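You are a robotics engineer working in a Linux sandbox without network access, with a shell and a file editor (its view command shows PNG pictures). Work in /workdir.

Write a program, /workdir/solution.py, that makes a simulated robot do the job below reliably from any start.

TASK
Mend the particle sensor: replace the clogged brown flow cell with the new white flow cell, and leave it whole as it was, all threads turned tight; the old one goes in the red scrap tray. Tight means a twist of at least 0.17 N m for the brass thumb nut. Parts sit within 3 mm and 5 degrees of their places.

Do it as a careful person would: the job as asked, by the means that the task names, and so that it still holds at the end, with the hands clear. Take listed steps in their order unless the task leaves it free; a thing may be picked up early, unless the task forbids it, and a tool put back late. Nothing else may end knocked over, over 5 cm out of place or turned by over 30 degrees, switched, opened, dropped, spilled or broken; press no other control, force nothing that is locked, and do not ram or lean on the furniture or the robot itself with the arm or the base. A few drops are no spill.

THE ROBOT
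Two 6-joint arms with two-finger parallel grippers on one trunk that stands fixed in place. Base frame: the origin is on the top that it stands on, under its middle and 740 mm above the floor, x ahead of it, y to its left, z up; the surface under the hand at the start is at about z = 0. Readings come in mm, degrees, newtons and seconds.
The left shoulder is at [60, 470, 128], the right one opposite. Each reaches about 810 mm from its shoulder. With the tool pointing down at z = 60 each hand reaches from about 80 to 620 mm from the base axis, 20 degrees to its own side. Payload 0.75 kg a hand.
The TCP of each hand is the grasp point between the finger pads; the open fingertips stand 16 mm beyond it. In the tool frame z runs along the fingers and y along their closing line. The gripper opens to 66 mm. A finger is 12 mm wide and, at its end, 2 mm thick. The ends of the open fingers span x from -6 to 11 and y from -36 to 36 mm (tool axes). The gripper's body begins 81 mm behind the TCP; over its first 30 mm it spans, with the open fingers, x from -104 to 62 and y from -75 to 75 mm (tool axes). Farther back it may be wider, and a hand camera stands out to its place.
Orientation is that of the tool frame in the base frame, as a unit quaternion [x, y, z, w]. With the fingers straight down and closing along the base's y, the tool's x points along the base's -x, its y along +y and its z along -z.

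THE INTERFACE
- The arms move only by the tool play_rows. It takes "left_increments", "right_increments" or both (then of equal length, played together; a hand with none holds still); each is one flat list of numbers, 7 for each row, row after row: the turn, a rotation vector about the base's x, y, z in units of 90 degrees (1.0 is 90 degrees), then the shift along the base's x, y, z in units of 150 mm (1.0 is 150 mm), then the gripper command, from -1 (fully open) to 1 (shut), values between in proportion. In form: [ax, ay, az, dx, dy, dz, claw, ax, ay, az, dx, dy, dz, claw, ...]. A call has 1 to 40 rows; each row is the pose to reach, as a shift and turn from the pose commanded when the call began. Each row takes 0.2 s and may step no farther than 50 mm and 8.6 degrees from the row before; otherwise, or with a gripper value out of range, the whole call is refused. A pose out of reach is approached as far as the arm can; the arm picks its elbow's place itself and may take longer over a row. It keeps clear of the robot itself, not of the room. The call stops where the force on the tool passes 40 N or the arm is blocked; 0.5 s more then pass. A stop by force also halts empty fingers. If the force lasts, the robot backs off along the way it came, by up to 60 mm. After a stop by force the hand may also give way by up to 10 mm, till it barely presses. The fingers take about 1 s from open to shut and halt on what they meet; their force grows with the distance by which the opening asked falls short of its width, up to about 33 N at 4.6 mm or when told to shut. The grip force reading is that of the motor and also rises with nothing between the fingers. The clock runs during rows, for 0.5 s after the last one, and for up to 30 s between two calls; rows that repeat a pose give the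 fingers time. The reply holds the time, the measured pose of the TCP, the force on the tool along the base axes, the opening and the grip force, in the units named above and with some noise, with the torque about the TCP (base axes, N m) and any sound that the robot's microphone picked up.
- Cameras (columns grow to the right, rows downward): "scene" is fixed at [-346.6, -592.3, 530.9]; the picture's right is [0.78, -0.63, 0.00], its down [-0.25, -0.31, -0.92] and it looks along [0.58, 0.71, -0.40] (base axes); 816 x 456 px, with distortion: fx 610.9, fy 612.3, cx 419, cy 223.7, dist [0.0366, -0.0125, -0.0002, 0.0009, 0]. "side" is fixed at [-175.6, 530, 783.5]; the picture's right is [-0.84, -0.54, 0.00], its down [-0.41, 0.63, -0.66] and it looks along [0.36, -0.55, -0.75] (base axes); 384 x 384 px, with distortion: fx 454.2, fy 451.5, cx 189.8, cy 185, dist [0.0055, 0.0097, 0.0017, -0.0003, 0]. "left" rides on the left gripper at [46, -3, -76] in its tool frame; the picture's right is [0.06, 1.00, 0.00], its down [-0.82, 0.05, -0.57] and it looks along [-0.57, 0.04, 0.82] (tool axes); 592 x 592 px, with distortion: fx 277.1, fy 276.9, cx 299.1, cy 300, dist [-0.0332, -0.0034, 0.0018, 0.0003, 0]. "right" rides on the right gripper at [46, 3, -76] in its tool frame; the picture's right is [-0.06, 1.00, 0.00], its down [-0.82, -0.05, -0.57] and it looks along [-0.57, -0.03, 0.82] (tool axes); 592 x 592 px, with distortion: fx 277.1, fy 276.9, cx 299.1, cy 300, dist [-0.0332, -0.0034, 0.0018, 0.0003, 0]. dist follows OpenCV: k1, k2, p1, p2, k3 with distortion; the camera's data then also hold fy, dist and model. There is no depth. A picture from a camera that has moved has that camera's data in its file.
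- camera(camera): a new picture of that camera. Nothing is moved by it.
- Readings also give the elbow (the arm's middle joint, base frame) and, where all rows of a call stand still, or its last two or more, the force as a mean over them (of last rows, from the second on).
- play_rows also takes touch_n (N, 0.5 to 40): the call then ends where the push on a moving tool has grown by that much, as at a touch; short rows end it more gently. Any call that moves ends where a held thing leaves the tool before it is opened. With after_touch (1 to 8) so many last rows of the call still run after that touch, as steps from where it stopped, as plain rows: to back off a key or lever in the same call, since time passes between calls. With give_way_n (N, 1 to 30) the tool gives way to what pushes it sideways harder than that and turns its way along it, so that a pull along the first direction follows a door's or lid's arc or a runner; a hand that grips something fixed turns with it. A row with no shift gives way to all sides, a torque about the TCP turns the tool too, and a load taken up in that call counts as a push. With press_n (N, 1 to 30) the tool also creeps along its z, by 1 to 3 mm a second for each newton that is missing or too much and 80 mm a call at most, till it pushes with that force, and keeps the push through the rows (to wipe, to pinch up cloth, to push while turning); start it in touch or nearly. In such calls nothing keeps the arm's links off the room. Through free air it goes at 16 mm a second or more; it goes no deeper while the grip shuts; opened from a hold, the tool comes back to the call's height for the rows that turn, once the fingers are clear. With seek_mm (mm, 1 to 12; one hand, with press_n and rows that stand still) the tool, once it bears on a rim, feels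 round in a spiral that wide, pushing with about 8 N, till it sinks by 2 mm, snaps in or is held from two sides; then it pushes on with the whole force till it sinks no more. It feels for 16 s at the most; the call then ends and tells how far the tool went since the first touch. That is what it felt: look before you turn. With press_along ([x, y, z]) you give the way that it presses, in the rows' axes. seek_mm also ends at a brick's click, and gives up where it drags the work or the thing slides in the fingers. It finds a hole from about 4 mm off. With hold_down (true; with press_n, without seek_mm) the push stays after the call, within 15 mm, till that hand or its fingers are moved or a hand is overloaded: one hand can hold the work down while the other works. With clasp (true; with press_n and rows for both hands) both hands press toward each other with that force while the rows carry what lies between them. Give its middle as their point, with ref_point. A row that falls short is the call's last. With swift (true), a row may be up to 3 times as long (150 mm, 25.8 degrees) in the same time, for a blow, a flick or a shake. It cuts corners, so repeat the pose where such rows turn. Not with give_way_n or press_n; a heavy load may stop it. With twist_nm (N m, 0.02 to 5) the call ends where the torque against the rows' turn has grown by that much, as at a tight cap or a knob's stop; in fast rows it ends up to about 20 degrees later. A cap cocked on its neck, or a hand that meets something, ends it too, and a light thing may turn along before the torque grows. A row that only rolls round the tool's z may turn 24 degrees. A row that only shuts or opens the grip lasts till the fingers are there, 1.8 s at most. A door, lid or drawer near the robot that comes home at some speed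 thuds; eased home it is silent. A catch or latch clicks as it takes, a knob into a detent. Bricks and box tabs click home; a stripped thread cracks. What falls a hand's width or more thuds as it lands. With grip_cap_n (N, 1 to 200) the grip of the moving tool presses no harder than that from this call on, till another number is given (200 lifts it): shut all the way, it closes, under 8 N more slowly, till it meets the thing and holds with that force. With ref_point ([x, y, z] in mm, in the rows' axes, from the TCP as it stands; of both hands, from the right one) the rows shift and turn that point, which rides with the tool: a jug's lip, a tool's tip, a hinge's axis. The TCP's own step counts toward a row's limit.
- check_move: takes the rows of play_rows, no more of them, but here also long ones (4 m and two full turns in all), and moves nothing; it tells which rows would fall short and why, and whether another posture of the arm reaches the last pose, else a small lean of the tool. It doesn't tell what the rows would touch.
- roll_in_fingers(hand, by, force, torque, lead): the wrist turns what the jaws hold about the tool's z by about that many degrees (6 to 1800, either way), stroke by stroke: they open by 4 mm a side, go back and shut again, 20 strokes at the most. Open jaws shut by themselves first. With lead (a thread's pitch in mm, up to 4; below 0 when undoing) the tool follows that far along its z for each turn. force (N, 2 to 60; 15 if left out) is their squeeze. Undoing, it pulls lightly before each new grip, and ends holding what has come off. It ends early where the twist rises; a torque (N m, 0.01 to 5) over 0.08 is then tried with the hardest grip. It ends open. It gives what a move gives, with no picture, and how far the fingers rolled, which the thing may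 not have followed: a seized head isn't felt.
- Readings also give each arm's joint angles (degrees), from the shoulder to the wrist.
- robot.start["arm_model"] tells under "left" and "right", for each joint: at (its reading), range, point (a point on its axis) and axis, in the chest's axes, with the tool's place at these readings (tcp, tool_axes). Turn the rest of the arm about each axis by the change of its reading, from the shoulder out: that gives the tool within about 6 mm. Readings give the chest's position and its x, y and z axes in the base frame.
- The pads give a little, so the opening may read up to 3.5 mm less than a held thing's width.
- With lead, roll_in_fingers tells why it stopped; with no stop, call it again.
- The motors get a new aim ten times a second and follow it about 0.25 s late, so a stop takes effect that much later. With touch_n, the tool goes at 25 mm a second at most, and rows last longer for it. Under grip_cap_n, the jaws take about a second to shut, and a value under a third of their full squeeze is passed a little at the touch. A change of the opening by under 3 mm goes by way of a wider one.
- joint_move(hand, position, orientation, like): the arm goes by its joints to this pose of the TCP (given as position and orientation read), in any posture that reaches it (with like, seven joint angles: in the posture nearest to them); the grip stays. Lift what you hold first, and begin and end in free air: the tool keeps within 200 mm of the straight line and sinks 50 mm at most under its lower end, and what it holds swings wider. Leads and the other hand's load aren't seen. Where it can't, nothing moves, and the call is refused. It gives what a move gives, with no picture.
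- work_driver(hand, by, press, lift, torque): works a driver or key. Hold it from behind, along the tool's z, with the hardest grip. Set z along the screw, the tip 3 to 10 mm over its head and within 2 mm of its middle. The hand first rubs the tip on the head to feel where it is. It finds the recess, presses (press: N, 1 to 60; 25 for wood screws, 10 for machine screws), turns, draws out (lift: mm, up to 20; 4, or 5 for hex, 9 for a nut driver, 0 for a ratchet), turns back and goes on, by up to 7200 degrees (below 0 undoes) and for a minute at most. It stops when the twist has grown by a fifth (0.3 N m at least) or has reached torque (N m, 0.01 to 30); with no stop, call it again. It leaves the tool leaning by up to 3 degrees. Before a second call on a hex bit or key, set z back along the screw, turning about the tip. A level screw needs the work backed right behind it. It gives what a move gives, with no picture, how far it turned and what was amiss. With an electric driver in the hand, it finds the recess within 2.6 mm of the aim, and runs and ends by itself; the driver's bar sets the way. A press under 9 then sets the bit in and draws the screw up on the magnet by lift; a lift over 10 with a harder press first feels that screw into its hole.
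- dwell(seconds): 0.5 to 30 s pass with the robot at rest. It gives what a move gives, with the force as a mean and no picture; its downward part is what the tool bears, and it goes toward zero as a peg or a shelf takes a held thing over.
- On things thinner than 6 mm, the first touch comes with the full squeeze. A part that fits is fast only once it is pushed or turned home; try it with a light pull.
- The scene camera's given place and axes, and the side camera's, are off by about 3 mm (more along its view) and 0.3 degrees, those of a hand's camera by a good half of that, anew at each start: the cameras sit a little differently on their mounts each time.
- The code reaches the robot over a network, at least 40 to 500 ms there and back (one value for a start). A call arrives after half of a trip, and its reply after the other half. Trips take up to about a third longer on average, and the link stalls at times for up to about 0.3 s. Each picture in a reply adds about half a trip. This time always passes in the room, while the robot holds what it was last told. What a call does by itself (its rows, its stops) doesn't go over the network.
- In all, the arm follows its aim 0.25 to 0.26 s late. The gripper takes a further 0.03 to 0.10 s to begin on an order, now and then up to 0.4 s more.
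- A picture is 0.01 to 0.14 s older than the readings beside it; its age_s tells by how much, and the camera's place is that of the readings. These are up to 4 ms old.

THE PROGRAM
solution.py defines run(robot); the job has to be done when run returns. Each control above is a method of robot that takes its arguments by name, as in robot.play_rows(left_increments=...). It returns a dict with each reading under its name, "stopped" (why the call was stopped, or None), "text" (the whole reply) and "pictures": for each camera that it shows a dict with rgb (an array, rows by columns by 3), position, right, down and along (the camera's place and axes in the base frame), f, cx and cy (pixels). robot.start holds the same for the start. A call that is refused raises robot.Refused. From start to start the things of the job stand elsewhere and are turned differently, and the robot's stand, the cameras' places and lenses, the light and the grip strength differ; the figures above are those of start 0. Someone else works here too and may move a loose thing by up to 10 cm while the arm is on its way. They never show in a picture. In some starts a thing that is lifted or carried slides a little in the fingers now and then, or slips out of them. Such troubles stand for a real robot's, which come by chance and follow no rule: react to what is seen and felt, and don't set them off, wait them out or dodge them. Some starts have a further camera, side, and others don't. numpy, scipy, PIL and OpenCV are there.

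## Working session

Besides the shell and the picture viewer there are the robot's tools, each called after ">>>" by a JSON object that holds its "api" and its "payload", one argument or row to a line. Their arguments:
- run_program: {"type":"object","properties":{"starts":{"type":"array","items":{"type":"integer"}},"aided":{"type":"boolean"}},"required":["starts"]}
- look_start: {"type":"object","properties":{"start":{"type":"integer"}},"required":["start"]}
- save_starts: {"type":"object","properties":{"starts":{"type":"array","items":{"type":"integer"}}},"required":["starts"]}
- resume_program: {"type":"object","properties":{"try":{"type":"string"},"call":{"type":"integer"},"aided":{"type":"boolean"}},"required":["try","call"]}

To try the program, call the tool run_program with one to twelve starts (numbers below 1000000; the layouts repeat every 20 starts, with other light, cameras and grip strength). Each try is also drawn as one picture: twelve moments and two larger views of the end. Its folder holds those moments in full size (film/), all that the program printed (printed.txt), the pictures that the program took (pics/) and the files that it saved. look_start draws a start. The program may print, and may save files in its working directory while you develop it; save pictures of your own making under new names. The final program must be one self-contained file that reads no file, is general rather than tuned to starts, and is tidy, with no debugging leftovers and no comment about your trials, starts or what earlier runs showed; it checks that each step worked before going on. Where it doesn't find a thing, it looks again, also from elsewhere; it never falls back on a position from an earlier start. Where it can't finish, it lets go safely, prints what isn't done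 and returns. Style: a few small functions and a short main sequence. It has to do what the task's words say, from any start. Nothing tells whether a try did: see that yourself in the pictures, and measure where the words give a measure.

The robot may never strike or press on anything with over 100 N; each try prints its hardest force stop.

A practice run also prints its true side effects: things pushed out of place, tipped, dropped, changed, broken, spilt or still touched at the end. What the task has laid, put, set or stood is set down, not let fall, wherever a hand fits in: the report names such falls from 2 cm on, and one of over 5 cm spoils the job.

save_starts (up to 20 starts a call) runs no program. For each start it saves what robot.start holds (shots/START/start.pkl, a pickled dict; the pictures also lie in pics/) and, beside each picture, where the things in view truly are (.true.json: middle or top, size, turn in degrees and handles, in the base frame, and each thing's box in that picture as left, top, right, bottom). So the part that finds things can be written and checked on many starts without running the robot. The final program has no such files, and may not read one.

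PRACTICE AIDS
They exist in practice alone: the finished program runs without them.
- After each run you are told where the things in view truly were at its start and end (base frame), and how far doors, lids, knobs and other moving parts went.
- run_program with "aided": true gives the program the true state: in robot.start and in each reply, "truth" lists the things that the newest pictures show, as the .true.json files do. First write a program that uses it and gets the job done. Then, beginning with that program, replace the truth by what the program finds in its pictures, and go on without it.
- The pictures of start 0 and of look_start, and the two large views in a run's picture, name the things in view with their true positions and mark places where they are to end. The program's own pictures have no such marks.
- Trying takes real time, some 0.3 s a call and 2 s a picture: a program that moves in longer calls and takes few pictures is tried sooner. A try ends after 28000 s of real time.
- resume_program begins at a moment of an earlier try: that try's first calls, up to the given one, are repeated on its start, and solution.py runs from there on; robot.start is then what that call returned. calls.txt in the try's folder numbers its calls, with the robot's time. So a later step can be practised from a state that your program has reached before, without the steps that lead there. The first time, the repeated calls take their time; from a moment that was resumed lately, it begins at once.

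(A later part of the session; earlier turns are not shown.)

```bash
cd /workdir; cat runs/013_start0/log.txt | sed 's/ right t / /; s/\] \[[-0-9., ]*\] gap/] gap/; s/  */ /g' | cut -c1-260 | head -100
```

```text
368 go 692.9 at [ -13.9 -206.83 141.19] [ 0.1 -0.83 -0.81 0.14 0.04 -0.25] F [-0.1, -1.0, -1.4] gap 65.7 0.0 
370 go 696.5 at [ -13.2 -206.49 96.66] [ 0.8 -0.49 -0.34 -0.02 -0.1 -0.23] F [0.2, -2.1, -2.2] gap 35.8 0.0 
 locate white 0.86 [ -13.48 -205.8 -0.15 -0.1 -0.31 107.79] [0.37 0.24 0.62 0.3 0.38 0.6 ]
372 go 699.2 at [ -13.93 -205.79 71.37] [-0.26 0.16 -0.48 -0.01 0.04 0.56] F [-0.6, -0.4, 0.7] gap 35.8 0.0 
 locate white 0.82 [ -13.16 -205.88 -0.68 -0.35 -0.6 106.23] [0.24 0.21 0.5 0.25 0.28 0.65]
374 go 702.0 at [ -13.63 -205.96 50.53] [ 0.02 0.13 1.22 -0.03 -0.1 -0.02] F [0.1, -3.0, -1.0] gap 35.8 0.1 
375 shut 703.5 at [ -14. -205.57 50.65] F [-0.4, -1.7, 0.1] gap 19.3 33.7 
 locate white 0.82 [ -12.8 -205.59 0.04 -0.77 -0.81 106.79] [0.21 0.19 0.33 0.25 0.29 0.63]
 in hand [-0.81 -0.16 0.12 0.3 -0.31 -0.46] [([183.0, -206.0, 31.0], 17.0, 0, [0.0, 62.0])]
377 go 706.8 at [ -13.97 -204.23 180.12] [ 0.15 1.76 0.12 0.03 0.03 -0. ] F [1.1, 3.0, 0.7] gap 19.3 32.7 
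378 go 713.2 at [ -1.51 1.63 158.93] [-1.41 1.1 -1.2 -0.15 0.15 0.1 ] F [0.7, 5.3, 0.1] gap 19.3 33.2 
380 go 723.8 at [ 0.12 -0.78 158.02] [ 0.02 -0.24 -2.1 -0.35 0.04 -0.08] F [-0.1, 1.0, -1.0] gap 19.2 32.9 
381 go 727.4 at [ 0.65 -0.42 87.7 ] [-0.46 0.11 1.57 0.28 -0.17 0.17] F [0.9, 2.7, -0.2] gap 19.2 33.0 
 locate white 0.72 [ 0.58 -0.02 37.21 -0.27 0.72 -179.8 ] [0.18 0.29 0.31 0.37 0.25 0.61]
 slid [-0.24 0.19 0.09 -0.22 -0.15 -0.02]
 sight 0.94 [ 0.01 -0.45 0.15 0.1 0.1 0.04] [0.05 0.09 0.09 0.07 0.06 0.05]
389 go 741.9 at [ 2.06 0.09 87.22] [ 0.96 0.73 1. 0.4 -0.07 -0.03] F [0.2, 4.4, -0.2] gap 19.2 32.5 
 truth [([197.0, 0.0, 68.0], 90.0, 0, [37.0, 99.0])]
390 seek 750.4 at [ 0.1 0.4 68.59] F [0.9, 2.6, 2.7] gap 19.2 32.7 stopped in row 2 (right hand): it sank and bears again, or is held from two sides; the commanded pose is now the measured one
 {'stopped': 'stopped in row 2 (right hand): it sank and bears again, or is held from two sides; the commanded pose is now the measured one', 'clock': 750.4, 'the right tool went since the first touch': [-2.9, -1.6, -15.9], 'stops so far': '1, the hardest at 5
RESULT white (1, 0) [ 0.28 1.8 0.38 0.87 -0.32 -0.1 ]
 truth [([195.0, 0.0, 49.0], 90.0, 0, [18.0, 80.0])]
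392 go 753.9 at [-0.6 -2.16 89.5 ] [-0.7 -1.52 -2.72 0.09 -0.13 0.08] F [-1.8, -2.2, -1.7] gap 19.2 32.5 
394 go 756.6 at [-0.17 -1.53 85.68] [-0.27 0.11 -0.54 0.08 -0.13 0.15] F [-1.0, 2.2, -1.1] gap 19.2 33.0 
 locate white 0.8 [ -0.07 -2.32 35.37 0.44 -0.63 -179.46] [0.2 0.16 0.32 0.23 0.26 0.6 ]
 slid [ 0.5 0.07 -0.15 0.29 0.48 -0.36]
 sight 0.96 [-0.04 0.03 0.22 0.06 0.08 0.06] [0.05 0.09 0.09 0.07 0.06 0.05]
399 go 765.2 at [ 0.48 -1.64 85.1 ] [ 0.07 -0.08 -0.96 -0.03 0.09 -0.13] F [1.4, 4.0, 0.9] gap 19.2 33.5 
 truth [([195.0, -2.0, 66.0], 89.0, 1, [35.0, 97.0])]
400 seek 784.1 at [ 0.36 -0.54 68.44] F [-0.4, 6.3, 10.0] gap 19.2 32.9 
 {'stopped': None, 'clock': 784.1, 'the right tool went since the first touch': [0.0, 0.3, 0.0], 'stops so far': '1, the hardest at 50 N'} 18.9
RESULT white (0, -1) [ 0.36 1.19 0.4 1.34 -0.48 0.38]
 truth [([195.0, 0.0, 49.0], 90.0, 1, [18.0, 80.0])]
402 go 787.8 at [-0.15 -3.34 82.72] [-0.56 -2.78 -9.34 -0.4 0.29 0.52] F [-1.9, 4.7, -3.0] gap 19.2 32.7 
404 go 790.5 at [-0.43 0.71 84.75] [ 0.16 0.27 -1.32 0.15 0.16 -0.13] F [0.5, 1.7, -1.7] gap 19.2 33.5 
 locate white 0.58 [ -0.63 2.05 33.08 -0.04 -1.07 179.79] [0.27 0.41 0.43 0.56 0.35 0.66]
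 slid [-1.51 -0.35 1.17 0.3 -0.48 0.11]
 sight 0.96 [ 0.05 -0.2 0.38 0.11 0.04 0.02] [0.05 0.09 0.09 0.07 0.06 0.05]
408 go 797.8 at [-0.8 -0.75 88.14] [-0.14 -0.12 0.88 0.12 0.01 -0.03] F [-0.4, 0.9, -0.6] gap 19.2 32.6 
 truth [([194.0, 0.0, 69.0], 89.0, 4, [37.0, 101.0])]
409 seek 805.6 at [-0.27 -3.93 70.31] F [0.1, -0.8, 0.2] gap 19.2 33.1 stopped in row 2 (right hand): it sank and bears again, or is held from two sides; the commanded pose is now the measured one
 {'stopped': 'stopped in row 2 (right hand): it sank and bears again, or is held from two sides; the commanded pose is now the measured one', 'clock': 805.6, 'the right tool went since the first touch': [-0.1, -4.4, -12.6], 'stops so far': '1, the hardest at 5
RESULT white (-1, 1) [ 0.05 -0.48 1.15 2.03 -0.75 0.47]
 truth [([195.0, -3.0, 51.0], 90.0, 6, [19.0, 84.0])]
411 go 809.1 at [-0.44 -2.36 88.85] [-0.77 -0.73 -4.41 -0.72 0.15 -0.08] F [-0.1, -0.4, -1.1] gap 19.2 32.7 
413 go 811.8 at [-0.2 -1.3 87.45] [-0.54 0.33 0.2 0.01 0.13 -0.11] F [-1.1, -2.0, -1.4] gap 19.2 32.9 
 locate white 0.61 [ -0.48 0.34 35.52 -0.02 -0.8 179.55] [0.23 0.39 0.43 0.66 0.31 0.67]
 slid [-0.65 -0.06 0.43 0.23 -0.48 0.35]
 sight 0.95 [-0.01 -0.08 0.31 -0.05 0.04 0.05] [0.05 0.09 0.09 0.05 0.07 0.05]
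419 go 822.7 at [ 0.65 -2.14 87.7 ] [ 0.16 -0.29 -0. -0.08 0.09 0.24] F [-0.3, 1.1, -1.0] gap 19.2 33.0 
 truth [([195.0, -2.0, 68.0], 90.0, 4, [37.0, 100.0])]
420 seek 830.4 at [ 0.62 -2.08 68.84] F [1.2, 3.8, 3.7] gap 19.2 32.8 stopped in row 2 (right hand): it sank and bears again, or is held from two sides; the commanded pose is now the measured one
 {'stopped': 'stopped in row 2 (right hand): it sank and bears again, or is held from two sides; the commanded pose is now the measured one', 'clock': 830.4, 'the right tool went since the first touch': [-0.3, -0.7, -13.5], 'stops so far': '1, the hardest at 5
RESULT white (0, 0) [ 0.55 0.11 -0.85 0.37 -0.47 0.17]
 truth [([195.0, -2.0, 50.0], 90.0, 4, [18.0, 81.0])]
423 go 835.6 at [ -0.99 -2.35 134.47] [-1.37 -0.94 -2.66 0.1 0.23 -0.14] F [-0.3, -3.2, -2.3] gap 33.7 0.0 
SAVED cell after call 423
424 go 839.9 at [ 56.02 -229.62 136.58] [ 1.02 0.38 -3.42 0.35 0.24 0.08] F [1.3, 1.2, -0.5] gap 33.7 0.0 
425 go 841.9 at [ 57.7 -230.9 109.25] [ 1.7 -0.9 -1.25 -0.05 -0.07 -0.2 ] F [1.6, 0.9, -1.0] gap 33.7 0.0 
427 go 845.4 at [ 54.94 -230.17 66.4 ] [-1.06 -0.17 0.9 0.2 -0.14 0.09] F [-0.2, -0.1, 0.4] gap 39.6 0.1 
 locate keeper 0.98 [ 53.79 -227.74 -1.67 0.68 -0.02 -0.65] [0.09 0.1 0.26 0.36 0.48 0.11]
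430 go 849.7 at [ 53.38 -227.69 36.37] [-0.4 0.25 -1.46 -0.21 0.16 0.09] F [1.0, 2.2, -0.7] gap 39.6 0.1 
 locate keeper 0.99 [ 54.24 -227.78 -1.17 1.19 -0.07 -0.65] [0.07 0.07 0.14 0.21 0.43 0.07]
438 go 862.3 at [ 53.28 -227.71 19.67] [-0.94 0.43 3.35 0.19 -0.13 -0.8 ] F [-2.1, 0.5, 5.7] gap 40.9 0.1 stopped in row 3 (right hand): the force on the tool passed its limit at 42 N (the readings are from after the stop); the commanded pose is now the measur
439 shut 863.9 at [ 53.96 -227.91 19.43] F [0.5, 0.9, 0.4] gap 27.2 33.1 
 locate keeper 0.91 [ 54.21 -228.11 -0.67 1.08 -0.39 -0.7 ] [0.08 0.07 0.11 0.15 0.49 0.06]
 in hand [-0.38 -0.06 2.33 0.23 0.36 -0.27] [([250.0, -229.0, 5.0], -91.0, 0, [0.0, 10.0])]
441 go 867.2 at [ 54.22 -230.07 145.97] [ 0.13 -1.08 -1.53 -0.21 0.05 -0.03] F [-1.0, -1.7, -0.4] gap 27.2 33.7 
442 go 871.4 at [ -0.33 -1.73 123.09] [-0.34 -1.23 -6.74 -0.75 -0.03 -0.19] F [1.7, 2.2, -1.7] gap 27.2 33.0 
446 go 878.8 at [ 1.84 -1.35 100.22] [ 0.82 -0.85 -1.61 -0.01 -0.05 0.07] F [-0.2, -0.4, -2.9] gap 27.2 33.1 
 locate keeper 0.93 [ 2.09 -2.28 80.95 -0.35 -0.06 -0.01] [0.08 0.05 0.1 0.14 0.49 0.05]
 slid [ 0.45 -0.03 -0.67 0.18 0.32 0.03]
 sight 0.96 [ 0.26 0.22 -0.09 -0.03 0.17 0.04] [0.05 0.14 0.12 0.1 0.1 0.05]
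449 go 885.4 at [ 0.69 -0.27 101.37] [-0.36 -0.12 0.21 0.22 -0.04 -0.02] F [1.4, 5.0, 0.1] gap 27.2 33.0 
 truth [([196.0, -1.0, 88.0], -90.0, 0, [83.0, 93.0])]
450 seek 904.1 at [-0.22 0.73 86.48] F [11.7, 3.2, 12.0] gap 27.2 33.3 
 {'stopped': None, 'clock': 904.1, 'the right tool went since the first touch': [-1.0, -0.3, -0.1], 'stops so far': '2, the hardest at 50 N'} 18.7
RESULT keeper (1, 0) [ 0.5 1.39 -0.66 1.55 -2.25 -1.61]
 truth [([195.0, 0.0, 73.0], -91.0, 1, [67.0, 79.0])]
452 go 907.4 at [-0.26 0.97 88.74] [ -0.31 1.12 -18.43 -0.62 -0.24 -0.68] F [15.0, 14.6, -9.8] gap 27.2 32.6 
454 go 910.2 at [ 0.54 -1.26 99.72] [ 0.49 -0.11 -1.44 -0.07 -0.08 -0.16] F [-0.1, 1.1, -1.4] gap 27.2 33.3 
 locate keeper 0.92 [ 0.3 -1.93 80.44 0.06 0.27 0.36] [0.08 0.06 0.11 0.14 0.5 0.05]
 slid [ 0.02 0.03 -0.13 -0.24 -0.07 -0.5 ]
 sight 0.95 [ 0.49 -0.08 0.3 0.07 0.19 0.04] [0.05 0.14 0.12 0.1 0.1 0.05]
461 go 922.7 at [ 0.2 -0.75 100.93] [ 0.2 0.36 -0.11 0.09 -0.07 0.05] F [1.2, 5.2, -0.8] gap 27.2 32.5 
 truth [([195.0, -2.0, 87.0], -90.0, 0, [82.0, 92.0])]
462 seek 926.2 at [-0.56 0.19 86.58] F [-1.2, -2.1, 0.5] gap 27.2 32.8 stopped in row 2 (right hand): it sank and bears again, or is held from two sides; the commanded pose is now the measured one
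 {'stopped': 'stopped in row 2 (right hand): it sank and bears again, or is held from two sides; the commanded pose is now the measured one', 'clock': 926.2, 'the right tool went since the first touch': [-0.9, 1.0, -12.9], 'stops so far': '2, the hardest at 50
RESULT keeper (0, -1) [-0.35 0.87 -0.44 1.74 -0.62 0.07]
 truth [([195.0, 0.0, 73.0], -90.0, 1, [67.0, 79.0])]
464 go 929.6 at [ -1.22 -0.66 102.17] [-1.22 -0.55 -4.87 -0.43 0.18 -0.05] F [-0.1, 1.8, -1.6] gap 27.2 33.9 
466 go 932.2 at [ -1.49 0.44 102.78] [-0.49 -0.45 1.75 -0.17 0.01 -0.1 ] F [-2.3, -5.3, -1.7] gap 27.2 32.7 
 locate keeper 0.92 [-1.08 -0.21 83.51 -0.51 0.16 -0.18] [0.08 0.05 0.1 0.14 0.49 0.05]
 slid [ 0.09 -0.01 -0.05 -0.04 0.4 0.11]
 sight 0.97 [ 0.18 -0.13 0.15 0.03 0.2 0.04] [0.05 0.15 0.12 0.1 0.1 0.05]
474 go 949.8 at [ -0.59 1.97 102.71] [ 0.44 1.12 1.73 0.26 -0.11 -0.1 ] F [0.9, 6.1, 0.4] gap 27.2 32.9 
 truth [([194.0, 1.0, 89.0], -90.0, 0, [84.0, 94.0])]
475 seek 957.6 at [-0.59 0.07 86.76] F [-0.2, -2.3, 0.1] gap 27.2 32.6 stopped in row 2 (right hand): it sank and bears again, or is held from two sides; the commanded pose is now the measured one
 {'stopped': 'stopped in row 2 (right hand): it sank and bears again, or is held from two sides; the commanded pose is now the measured one', 'clock': 957.6, 'the right tool went since the first touch': [-0.1, -2.8, -13.0], 'stops so far': '2, the hardest at 5
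RESULT keeper (-1, 1) [-0.39 0.79 -0.21 1.7 -0.52 0.09]
```

```bash
cd /workdir; ls; wc -l *.py; cat vis.py kin.py
```

```text
__pycache__
arm.py
dev.py
exp0.py
kin.py
mont.py
pics
runs
shots
solution.py
start0
t1.py
t2.py
t3.py
t4.py
t5.py
t6.py
t7.py
v
vis.py
xp.py
  157 arm.py
   95 dev.py
   29 exp0.py
   67 kin.py
   16 mont.py
   31 solution.py
   28 t1.py
   13 t2.py
   28 t3.py
   33 t4.py
   36 t5.py
   13 t6.py
   41 t7.py
  266 vis.py
  106 xp.py
  959 total
import numpy as np
import cv2
from scipy.spatial.transform import Rotation as Rot


def frame(p=(0, 0, 0), turn=(0, 0, 0)):
    """4x4 pose from a position (mm) and a rotation vector (degrees)."""
    T = np.eye(4)
    T[:3, :3] = Rot.from_rotvec(turn, degrees=True).as_matrix()
    T[:3, 3] = p
    return T


def inv(T):
    U = np.eye(4)
    U[:3, :3] = T[:3, :3].T
    U[:3, 3] = -U[:3, :3] @ T[:3, 3]
    return U


def apply(T, X):
    return np.asarray(X, float) @ T[:3, :3].T + T[:3, 3]


def nudged(T, d):
    """T shifted by d[:3] and turned by d[3:] about its own origin, in the outer axes."""
    U = frame(T[:3, 3] + d[:3], d[3:])
    U[:3, :3] = U[:3, :3] @ T[:3, :3]
    return U


def gap_between(A, B):
    """The nudge that takes pose B to pose A."""
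    return np.r_[A[:3, 3] - B[:3, 3], Rot.from_matrix(A[:3, :3] @ B[:3, :3].T).as_rotvec(degrees=True)]


class Box:
    def __init__(self, x, y, z, weight=1.0):
        self.lo, self.hi = np.array([x, y, z], float).T
        self.weight = weight

    def edges(self, eye, step):
        """Points, directions and weights of the edges that face the eye."""
        out, ends = [], (self.lo, self.hi)
        for a in range(3):
            b, c = (a + 1) % 3, (a + 2) % 3
            for i in (0, 1):
                for j in (0, 1):
                    over = [(eye[b] - ends[i][b]) * (2 * i - 1), (eye[c] - ends[j][c]) * (2 * j - 1)]
                    if max(over) <= 0:
                        continue
                    n = max(2, int((self.hi[a] - self.lo[a]) / step))
                    P = np.zeros((n, 3))
                    P[:, a] = np.linspace(self.lo[a], self.hi[a], 2 * n + 1)[1::2]
                    P[:, b], P[:, c] = ends[i][b], ends[j][c]
                    far2 = ((P - eye) ** 2).sum(1)
                    widths = [over[0] * (self.hi[c] - self.lo[c]) / far2, over[1] * (self.hi[b] - self.lo[b]) / far2]
                    thin = np.zeros(n, bool)
                    for w in widths:
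                        thin |= (w > 0) & (w < 0.011)
                    crease = min(over) > 0
                    w = np.where(thin, 0.0 if crease else 0.4, 0.6 if crease else 1.0)
                    out.append(np.c_[P, np.tile(np.eye(3)[a], (n, 1)), w * self.weight])
        return np.vstack(out) if out else np.zeros((0, 7))

    def hides(self, eye, X):
        D = X - eye
        D[np.abs(D) < 1e-9] = 1e-9
        t0, t1 = (self.lo + 0.15 - eye) / D, (self.hi - 0.15 - eye) / D
        near, far = np.minimum(t0, t1).max(1), np.maximum(t0, t1).min(1)
        return (near < far) & (near < 1) & (far > 0)


class Rod:
    """Upright cylinder; of no height, it is a ring drawn on a surface."""

    def __init__(self, x, y, radius, z, weight=1.0):
        self.c, self.r, self.z, self.weight = np.array([x, y], float), radius, z, weight

    def edges(self, eye, step):
        n = max(12, int(2 * np.pi * self.r / step))
        a = np.arange(n) * 2 * np.pi / n
        u = np.c_[np.cos(a), np.sin(a)]
        ring, along = self.c + self.r * u, np.c_[-u[:, 1], u[:, 0], np.zeros(n)]
        front = ((eye[:2] - ring) * u).sum(1) > 0
        z0, z1 = self.z
        top, foot = (z1, z0) if eye[2] > z1 else (z0, z1)
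        out = [np.c_[ring, np.full(n, top), along, np.full(n, self.weight)]]
        d = eye[:2] - self.c
        if z1 > z0 and np.hypot(*d) > self.r:
            out.append(np.c_[ring, np.full(n, foot), along, np.full(n, 0.5 * self.weight)][front])
            zs = np.arange(z0 + step / 2, z1, step)
            for side in (-1, 1):
                b = np.arctan2(d[1], d[0]) + side * np.arccos(self.r / np.hypot(*d))
                p = self.c + self.r * np.array([np.cos(b), np.sin(b)])
                out.append(np.c_[np.tile(p, (len(zs), 1)), zs, np.tile([0, 0, 1, self.weight], (len(zs), 1))])
        return np.vstack(out)

    def hides(self, eye, X):
        if self.z[1] <= self.z[0]:
            return np.zeros(len(X), bool)
        D = X - eye
        D[np.abs(D) < 1e-9] = 1e-9
        t0, t1 = (self.z[0] + 0.15 - eye[2]) / D[:, 2], (self.z[1] - 0.15 - eye[2]) / D[:, 2]
        near, far = np.clip(np.minimum(t0, t1), 0, 1), np.clip(np.maximum(t0, t1), 0, 1)
        o = eye[:2] - self.c
        t = np.clip(-(D[:, :2] @ o) / (D[:, :2] ** 2).sum(1), near, far)
        return (near < far) & (np.linalg.norm(o + t[:, None] * D[:, :2], axis=1) < self.r - 0.15)


class View:
    """A picture with its camera's pose and the pixels that the fingers leave free."""

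    def __init__(self, pic):
        self.rgb = np.asarray(pic["rgb"])
        self.img = cv2.GaussianBlur(self.rgb.astype(np.float32) ** 2 / 255, (0, 0), 0.6)
        self.f = np.array([pic["f"], pic.get("fy", pic["f"])], float)
        self.c = np.array([pic["cx"], pic["cy"]], float)
        self.dist = np.array(pic.get("dist", np.zeros(5)), float)
        self.T = frame(pic["position"])
        self.T[:3, :3] = Rot.from_matrix(np.array([pic["right"], pic["down"], pic["along"]]).T).as_matrix()
        self.free = np.ones(self.rgb.shape[:2], np.uint8)

    def project(self, X):
        Y = (np.atleast_2d(X) - self.T[:3, 3]) @ self.T[:3, :3]
        x, y = (Y[:, :2] / np.maximum(Y[:, 2:], 1e-3)).T
        k1, k2, p1, p2, k3 = self.dist
        r2 = np.minimum(x * x + y * y, 3.5)
        g = 1 + r2 * (k1 + r2 * (k2 + r2 * k3))
        xy = np.clip(x * y, -2, 2)
        uv = np.c_[x * g + 2 * p1 * xy + p2 * (r2 + 2 * np.minimum(x * x, r2)),
                   y * g + 2 * p2 * xy + p1 * (r2 + 2 * np.minimum(y * y, r2))]
        return np.clip(uv * self.f + self.c, -5e3, 5e3)

    def rays(self, uv):
        K = np.array([[self.f[0], 0, self.c[0]], [0, self.f[1], self.c[1]], [0, 0, 1]])
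        n = cv2.undistortPoints(np.array(uv, float).reshape(-1, 1, 2), K, self.dist).reshape(-1, 2)
        return np.c_[n, np.ones(len(n))] @ self.T[:3, :3].T

    def on_level(self, uv, z):
        d = self.rays(uv)
        return self.T[:3, 3] + d * ((z - self.T[2, 3]) / d[:, 2])[:, None]

    def sees(self, uv, margin=3):
        h, w = self.free.shape
        ok = (uv >= margin).all(1) & (uv[:, 0] < w - 1 - margin) & (uv[:, 1] < h - 1 - margin)
        ok[ok] = self.free[np.rint(uv[ok, 1]).astype(int), np.rint(uv[ok, 0]).astype(int)] > 0
        return ok

    def sample(self, uv):
        uv = np.asarray(uv, np.float32)
        return cv2.remap(self.img, uv[..., 0], uv[..., 1], cv2.INTER_CUBIC, borderMode=cv2.BORDER_REPLICATE)


def visible_edges(view, shape, T, others=(), pixels=4.0):
    """Edge samples (point, direction, weight; in the shape's frame) that the view can see."""
    eye = apply(inv(T), view.T[:3, 3])
    step = pixels * np.linalg.norm(eye - np.clip(eye, [-30, -30, 0], [30, 30, 60])) / view.f[0]
    E = np.vstack([s.edges(eye, step) for s in shape])
    E = E[(E[:, 6] > 0) & view.sees(view.project(apply(T, E[:, :3])))]
    for solids, U in [(shape, T), *others]:
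        back = inv(U)
        for s in solids:
            E = E[~s.hides(apply(back, view.T[:3, 3]), apply(back @ T, E[:, :3]))]
    return E


def edge_pixels(view, E, T):
    """Where the samples fall in the picture, and the normals of their edges there."""
    uv = view.project(apply(T, E[:, :3]))
    t = view.project(apply(T, E[:, :3] + 0.2 * E[:, 3:6])) - uv
    t /= np.linalg.norm(t, axis=1, keepdims=True) + 1e-9
    return uv, np.c_[-t[:, 1], t[:, 0]]


def find_edges(view, uv, normal, reach, least=5.0):
    """For each sample, the offset along its normal of the likeliest colour step, and its strength."""
    s = np.arange(-reach - 1.5, reach + 1.6, 0.5)
    along = np.c_[normal[:, 1], -normal[:, 0]]
    line = uv[:, None] + s[None, :, None] * normal[:, None]
    profile = sum(view.sample(line + k * along[:, None]) for k in (-1.2, 0, 1.2)) / 3
    g = np.linalg.norm(profile[:, 2:] - profile[:, :-2], axis=2)
    s = s[2:-2]
    a, b, c = g[:, :-2], g[:, 1:-1], g[:, 2:]
    score = np.where((b >= a) & (b > c) & (b > least), np.sqrt(b) * np.exp(-0.7 * (s / reach) ** 2), 0)
    i, k = np.arange(len(uv)), score.argmax(1)
    a, b, c = a[i, k], b[i, k], c[i, k]
    return s[k] + 0.25 * (a - c) / np.minimum(a - 2 * b + c, -1e-6), np.where(score[i, k] > 0, b, 0)


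def fit_pose(view, shape, T, spread, others=(), reaches=(6, 4, 2.5, 2), prior=None):
    """Lay the shape's edges on the picture's, from pose T on. spread: doubt about the prior (6 sigmas or a
    covariance). Gives the pose, the share of edges found, and the covariance."""
    spread = np.asarray(spread, float)
    firm = np.linalg.inv(np.diag(spread ** 2) if spread.ndim == 1 else spread)
    prior = T if prior is None else prior
    for reach in reaches:
        E = visible_edges(view, shape, T, others)
        if len(E) < 12:
            return T, 0.0, np.linalg.inv(firm)
        uv, normal = edge_pixels(view, E, T)
        off, strength = find_edges(view, uv, normal, reach)
        goal = uv + off[:, None] * normal
        trust = E[:, 6] * np.minimum(strength / 25, 1)
        J = np.stack([((view.project(apply(nudged(T, 0.01 * d), E[:, :3])) - uv) * normal).sum(1) / 0.01
                      for d in np.eye(6)], 1)
        for width in np.linspace(0.5 * reach, 0.25 * reach, 5):
            miss = ((goal - view.project(apply(T, E[:, :3]))) * normal).sum(1)
            w = trust / (1 + (miss / width) ** 2) ** 2
            H = J.T @ (J * w[:, None]) + firm
            T = nudged(T, np.linalg.solve(H, J.T @ (w * miss) + firm @ gap_between(prior, T)))
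    found = (strength > 0) & (np.abs(miss) < 1.0)
    return T, float(E[found, 6].sum() / E[:, 6].sum()), np.linalg.inv(H)


class Wire:
    """Straight edges between pairs of points; they hide nothing."""

    def __init__(self, *pairs):
        self.pairs = np.array(pairs, float)

    def edges(self, eye, step):
        out = []
        for a, b in self.pairs:
            length = np.linalg.norm(b - a)
            t = np.linspace(0, 1, 2 * max(2, int(length / step)) + 1)[1::2, None]
            out.append(np.c_[a + t * (b - a), np.tile(np.r_[(b - a) / length, 1], (len(t), 1))])
        return np.vstack(out)

    def hides(self, eye, X):
        return np.zeros(len(X), bool)


def edge_maps(view):
    """How strong an edge lies near each pixel, for eight directions of its normal."""
    if not hasattr(view, "maps"):
        gx, gy = (cv2.Sobel(view.img, cv2.CV_32F, i, 1 - i, scale=1 / 8) for i in (1, 0))
        xx, xy, yy = (gx * gx).sum(2), (gx * gy).sum(2), (gy * gy).sum(2)
        size, angle = np.sqrt(xx + yy), 0.5 * np.arctan2(2 * xy, xx - yy)
        size = np.clip((size - 3) / 12, 0, 1) * view.free
        view.maps = np.stack([cv2.GaussianBlur(size * np.cos(angle - k * np.pi / 8) ** 16, (0, 0), 1.3)
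                              for k in range(8)])
    return view.maps


def search_pose(view, shape, guesses, pixels, others=(), keep=4):
    """The best poses among the guesses, each slid across the picture by up to so many pixels."""
    maps, found = edge_maps(view), []
    h, w = maps.shape[1:]
    slide = np.arange(-pixels, pixels + 1, 2)
    for T in guesses:
        E = visible_edges(view, shape, T, others, pixels=7)
        if len(E) < 8:
            continue
        uv, normal = edge_pixels(view, E, T)
        k = np.rint(np.arctan2(normal[:, 1], normal[:, 0]) * 8 / np.pi).astype(int) % 8
        u, v = (np.clip(np.rint(uv[:, i, None]).astype(int) + slide, 0, n - 1) for i, n in ((0, w), (1, h)))
        score = np.tensordot(E[:, 6], maps[k[:, None, None], v[:, :, None], u[:, None, :]], 1) / E[:, 6].sum()
        j, i = np.unravel_index(score.argmax(), score.shape)
        found.append((score[j, i], T, uv.mean(0), np.array([slide[i], slide[j]])))
    poses = []
    for _, T, middle, shift in sorted(found, key=lambda f: -f[0])[:keep]:
        a, b = (d / np.linalg.norm(d) for d in view.rays([middle, middle + shift]))
        swing = frame(view.T[:3, 3], np.degrees(np.cross(a, b))) @ frame(-view.T[:3, 3])
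        poses.append(swing @ T)
    return poses
from vis import *
USED = [0, 1, 3, 4, 5, 6]


class Chain:
    """Kinematics of one arm, from the model that the robot hands over."""

    def __init__(self, model, chest):
        self.at = np.array(model["at"])[USED]
        self.points = np.array(model["point"])[USED] + chest
        self.axes = np.array(model["axis"])[USED]
        self.axes /= np.linalg.norm(self.axes, axis=1, keepdims=True)
        self.limits = np.array(model["range"])[USED]
        self.home = frame(np.array(model["tcp"]) + chest)
        self.home[:3, :3] = Rot.from_matrix(np.array(model["tool_axes"]).T).as_matrix()

    def solve(self, q):
        """Tool pose, Jacobian (per degree) and joint places at the angles q."""
        turns = Rot.from_rotvec(self.axes * (q - self.at)[:, None], degrees=True).as_matrix()
        T, axes, points = np.eye(4), np.zeros((6, 3)), np.zeros((6, 3))
        for i in range(6):
            axes[i], points[i] = T[:3, :3] @ self.axes[i], apply(T, self.points[i])
            step = np.eye(4)
            step[:3, :3], step[:3, 3] = turns[i], self.points[i] - turns[i] @ self.points[i]
            T = T @ step
        T = T @ self.home
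        return T, np.r_[np.radians(np.cross(axes, T[:3, 3] - points).T), axes.T], points

    def pose(self, q):
        return self.solve(q)[0]

    def angles(self, T, q):
        """Joint angles near q that give the pose T, or None."""
        for _ in range(30):
            now, J, _ = self.solve(q)
            miss = gap_between(T, now)
            if np.abs(miss).max() < 0.01:
                return q if ((q > self.limits[:, 0]) & (q < self.limits[:, 1])).all() else None
            step = np.linalg.solve(J.T @ J + 1e-4 * np.eye(6), J.T @ miss)
            q = q + step / max(1, np.abs(step).max() / 15)
        return None

    def load(self, q):
        """Gravity's pull on each joint, in N m, for rough link masses."""
        T, J, points = self.solve(q)
        weights = [(1, (points[1] + points[2]) / 2, 0.8), (2, (points[2] + points[4]) / 2, 0.7),
                   (5, apply(T, [-10, 0, -115]), 0.75)]
        out = np.zeros(6)
        for last, place, kg in weights:
            arm = np.cross(place - points[:last + 1], [0, 0, -9.81e-3 * kg])
            out[:last + 1] += (arm * J[3:, :last + 1].T).sum(1)
        return out


def read_pose(reply, hand):
    T = frame(reply[hand + "_position"])
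    T[:3, :3] = Rot.from_quat(reply[hand + "_orientation"]).as_matrix()
    return T


def read_angles(chain, reply, hand):
    """The joint readings, sharpened by the finer reading of the tool's place."""
    q = np.array(reply[hand + "_joint angles"], float)[USED]
    T, J, _ = chain.solve(q)
    w = 1 / np.array([0.1] * 3 + [0.06] * 3) ** 2
    return q + np.linalg.solve(J.T @ (J * w[:, None]) + np.eye(6) / 0.04 ** 2,
                               J.T @ (w * gap_between(read_pose(reply, hand), T)))
```

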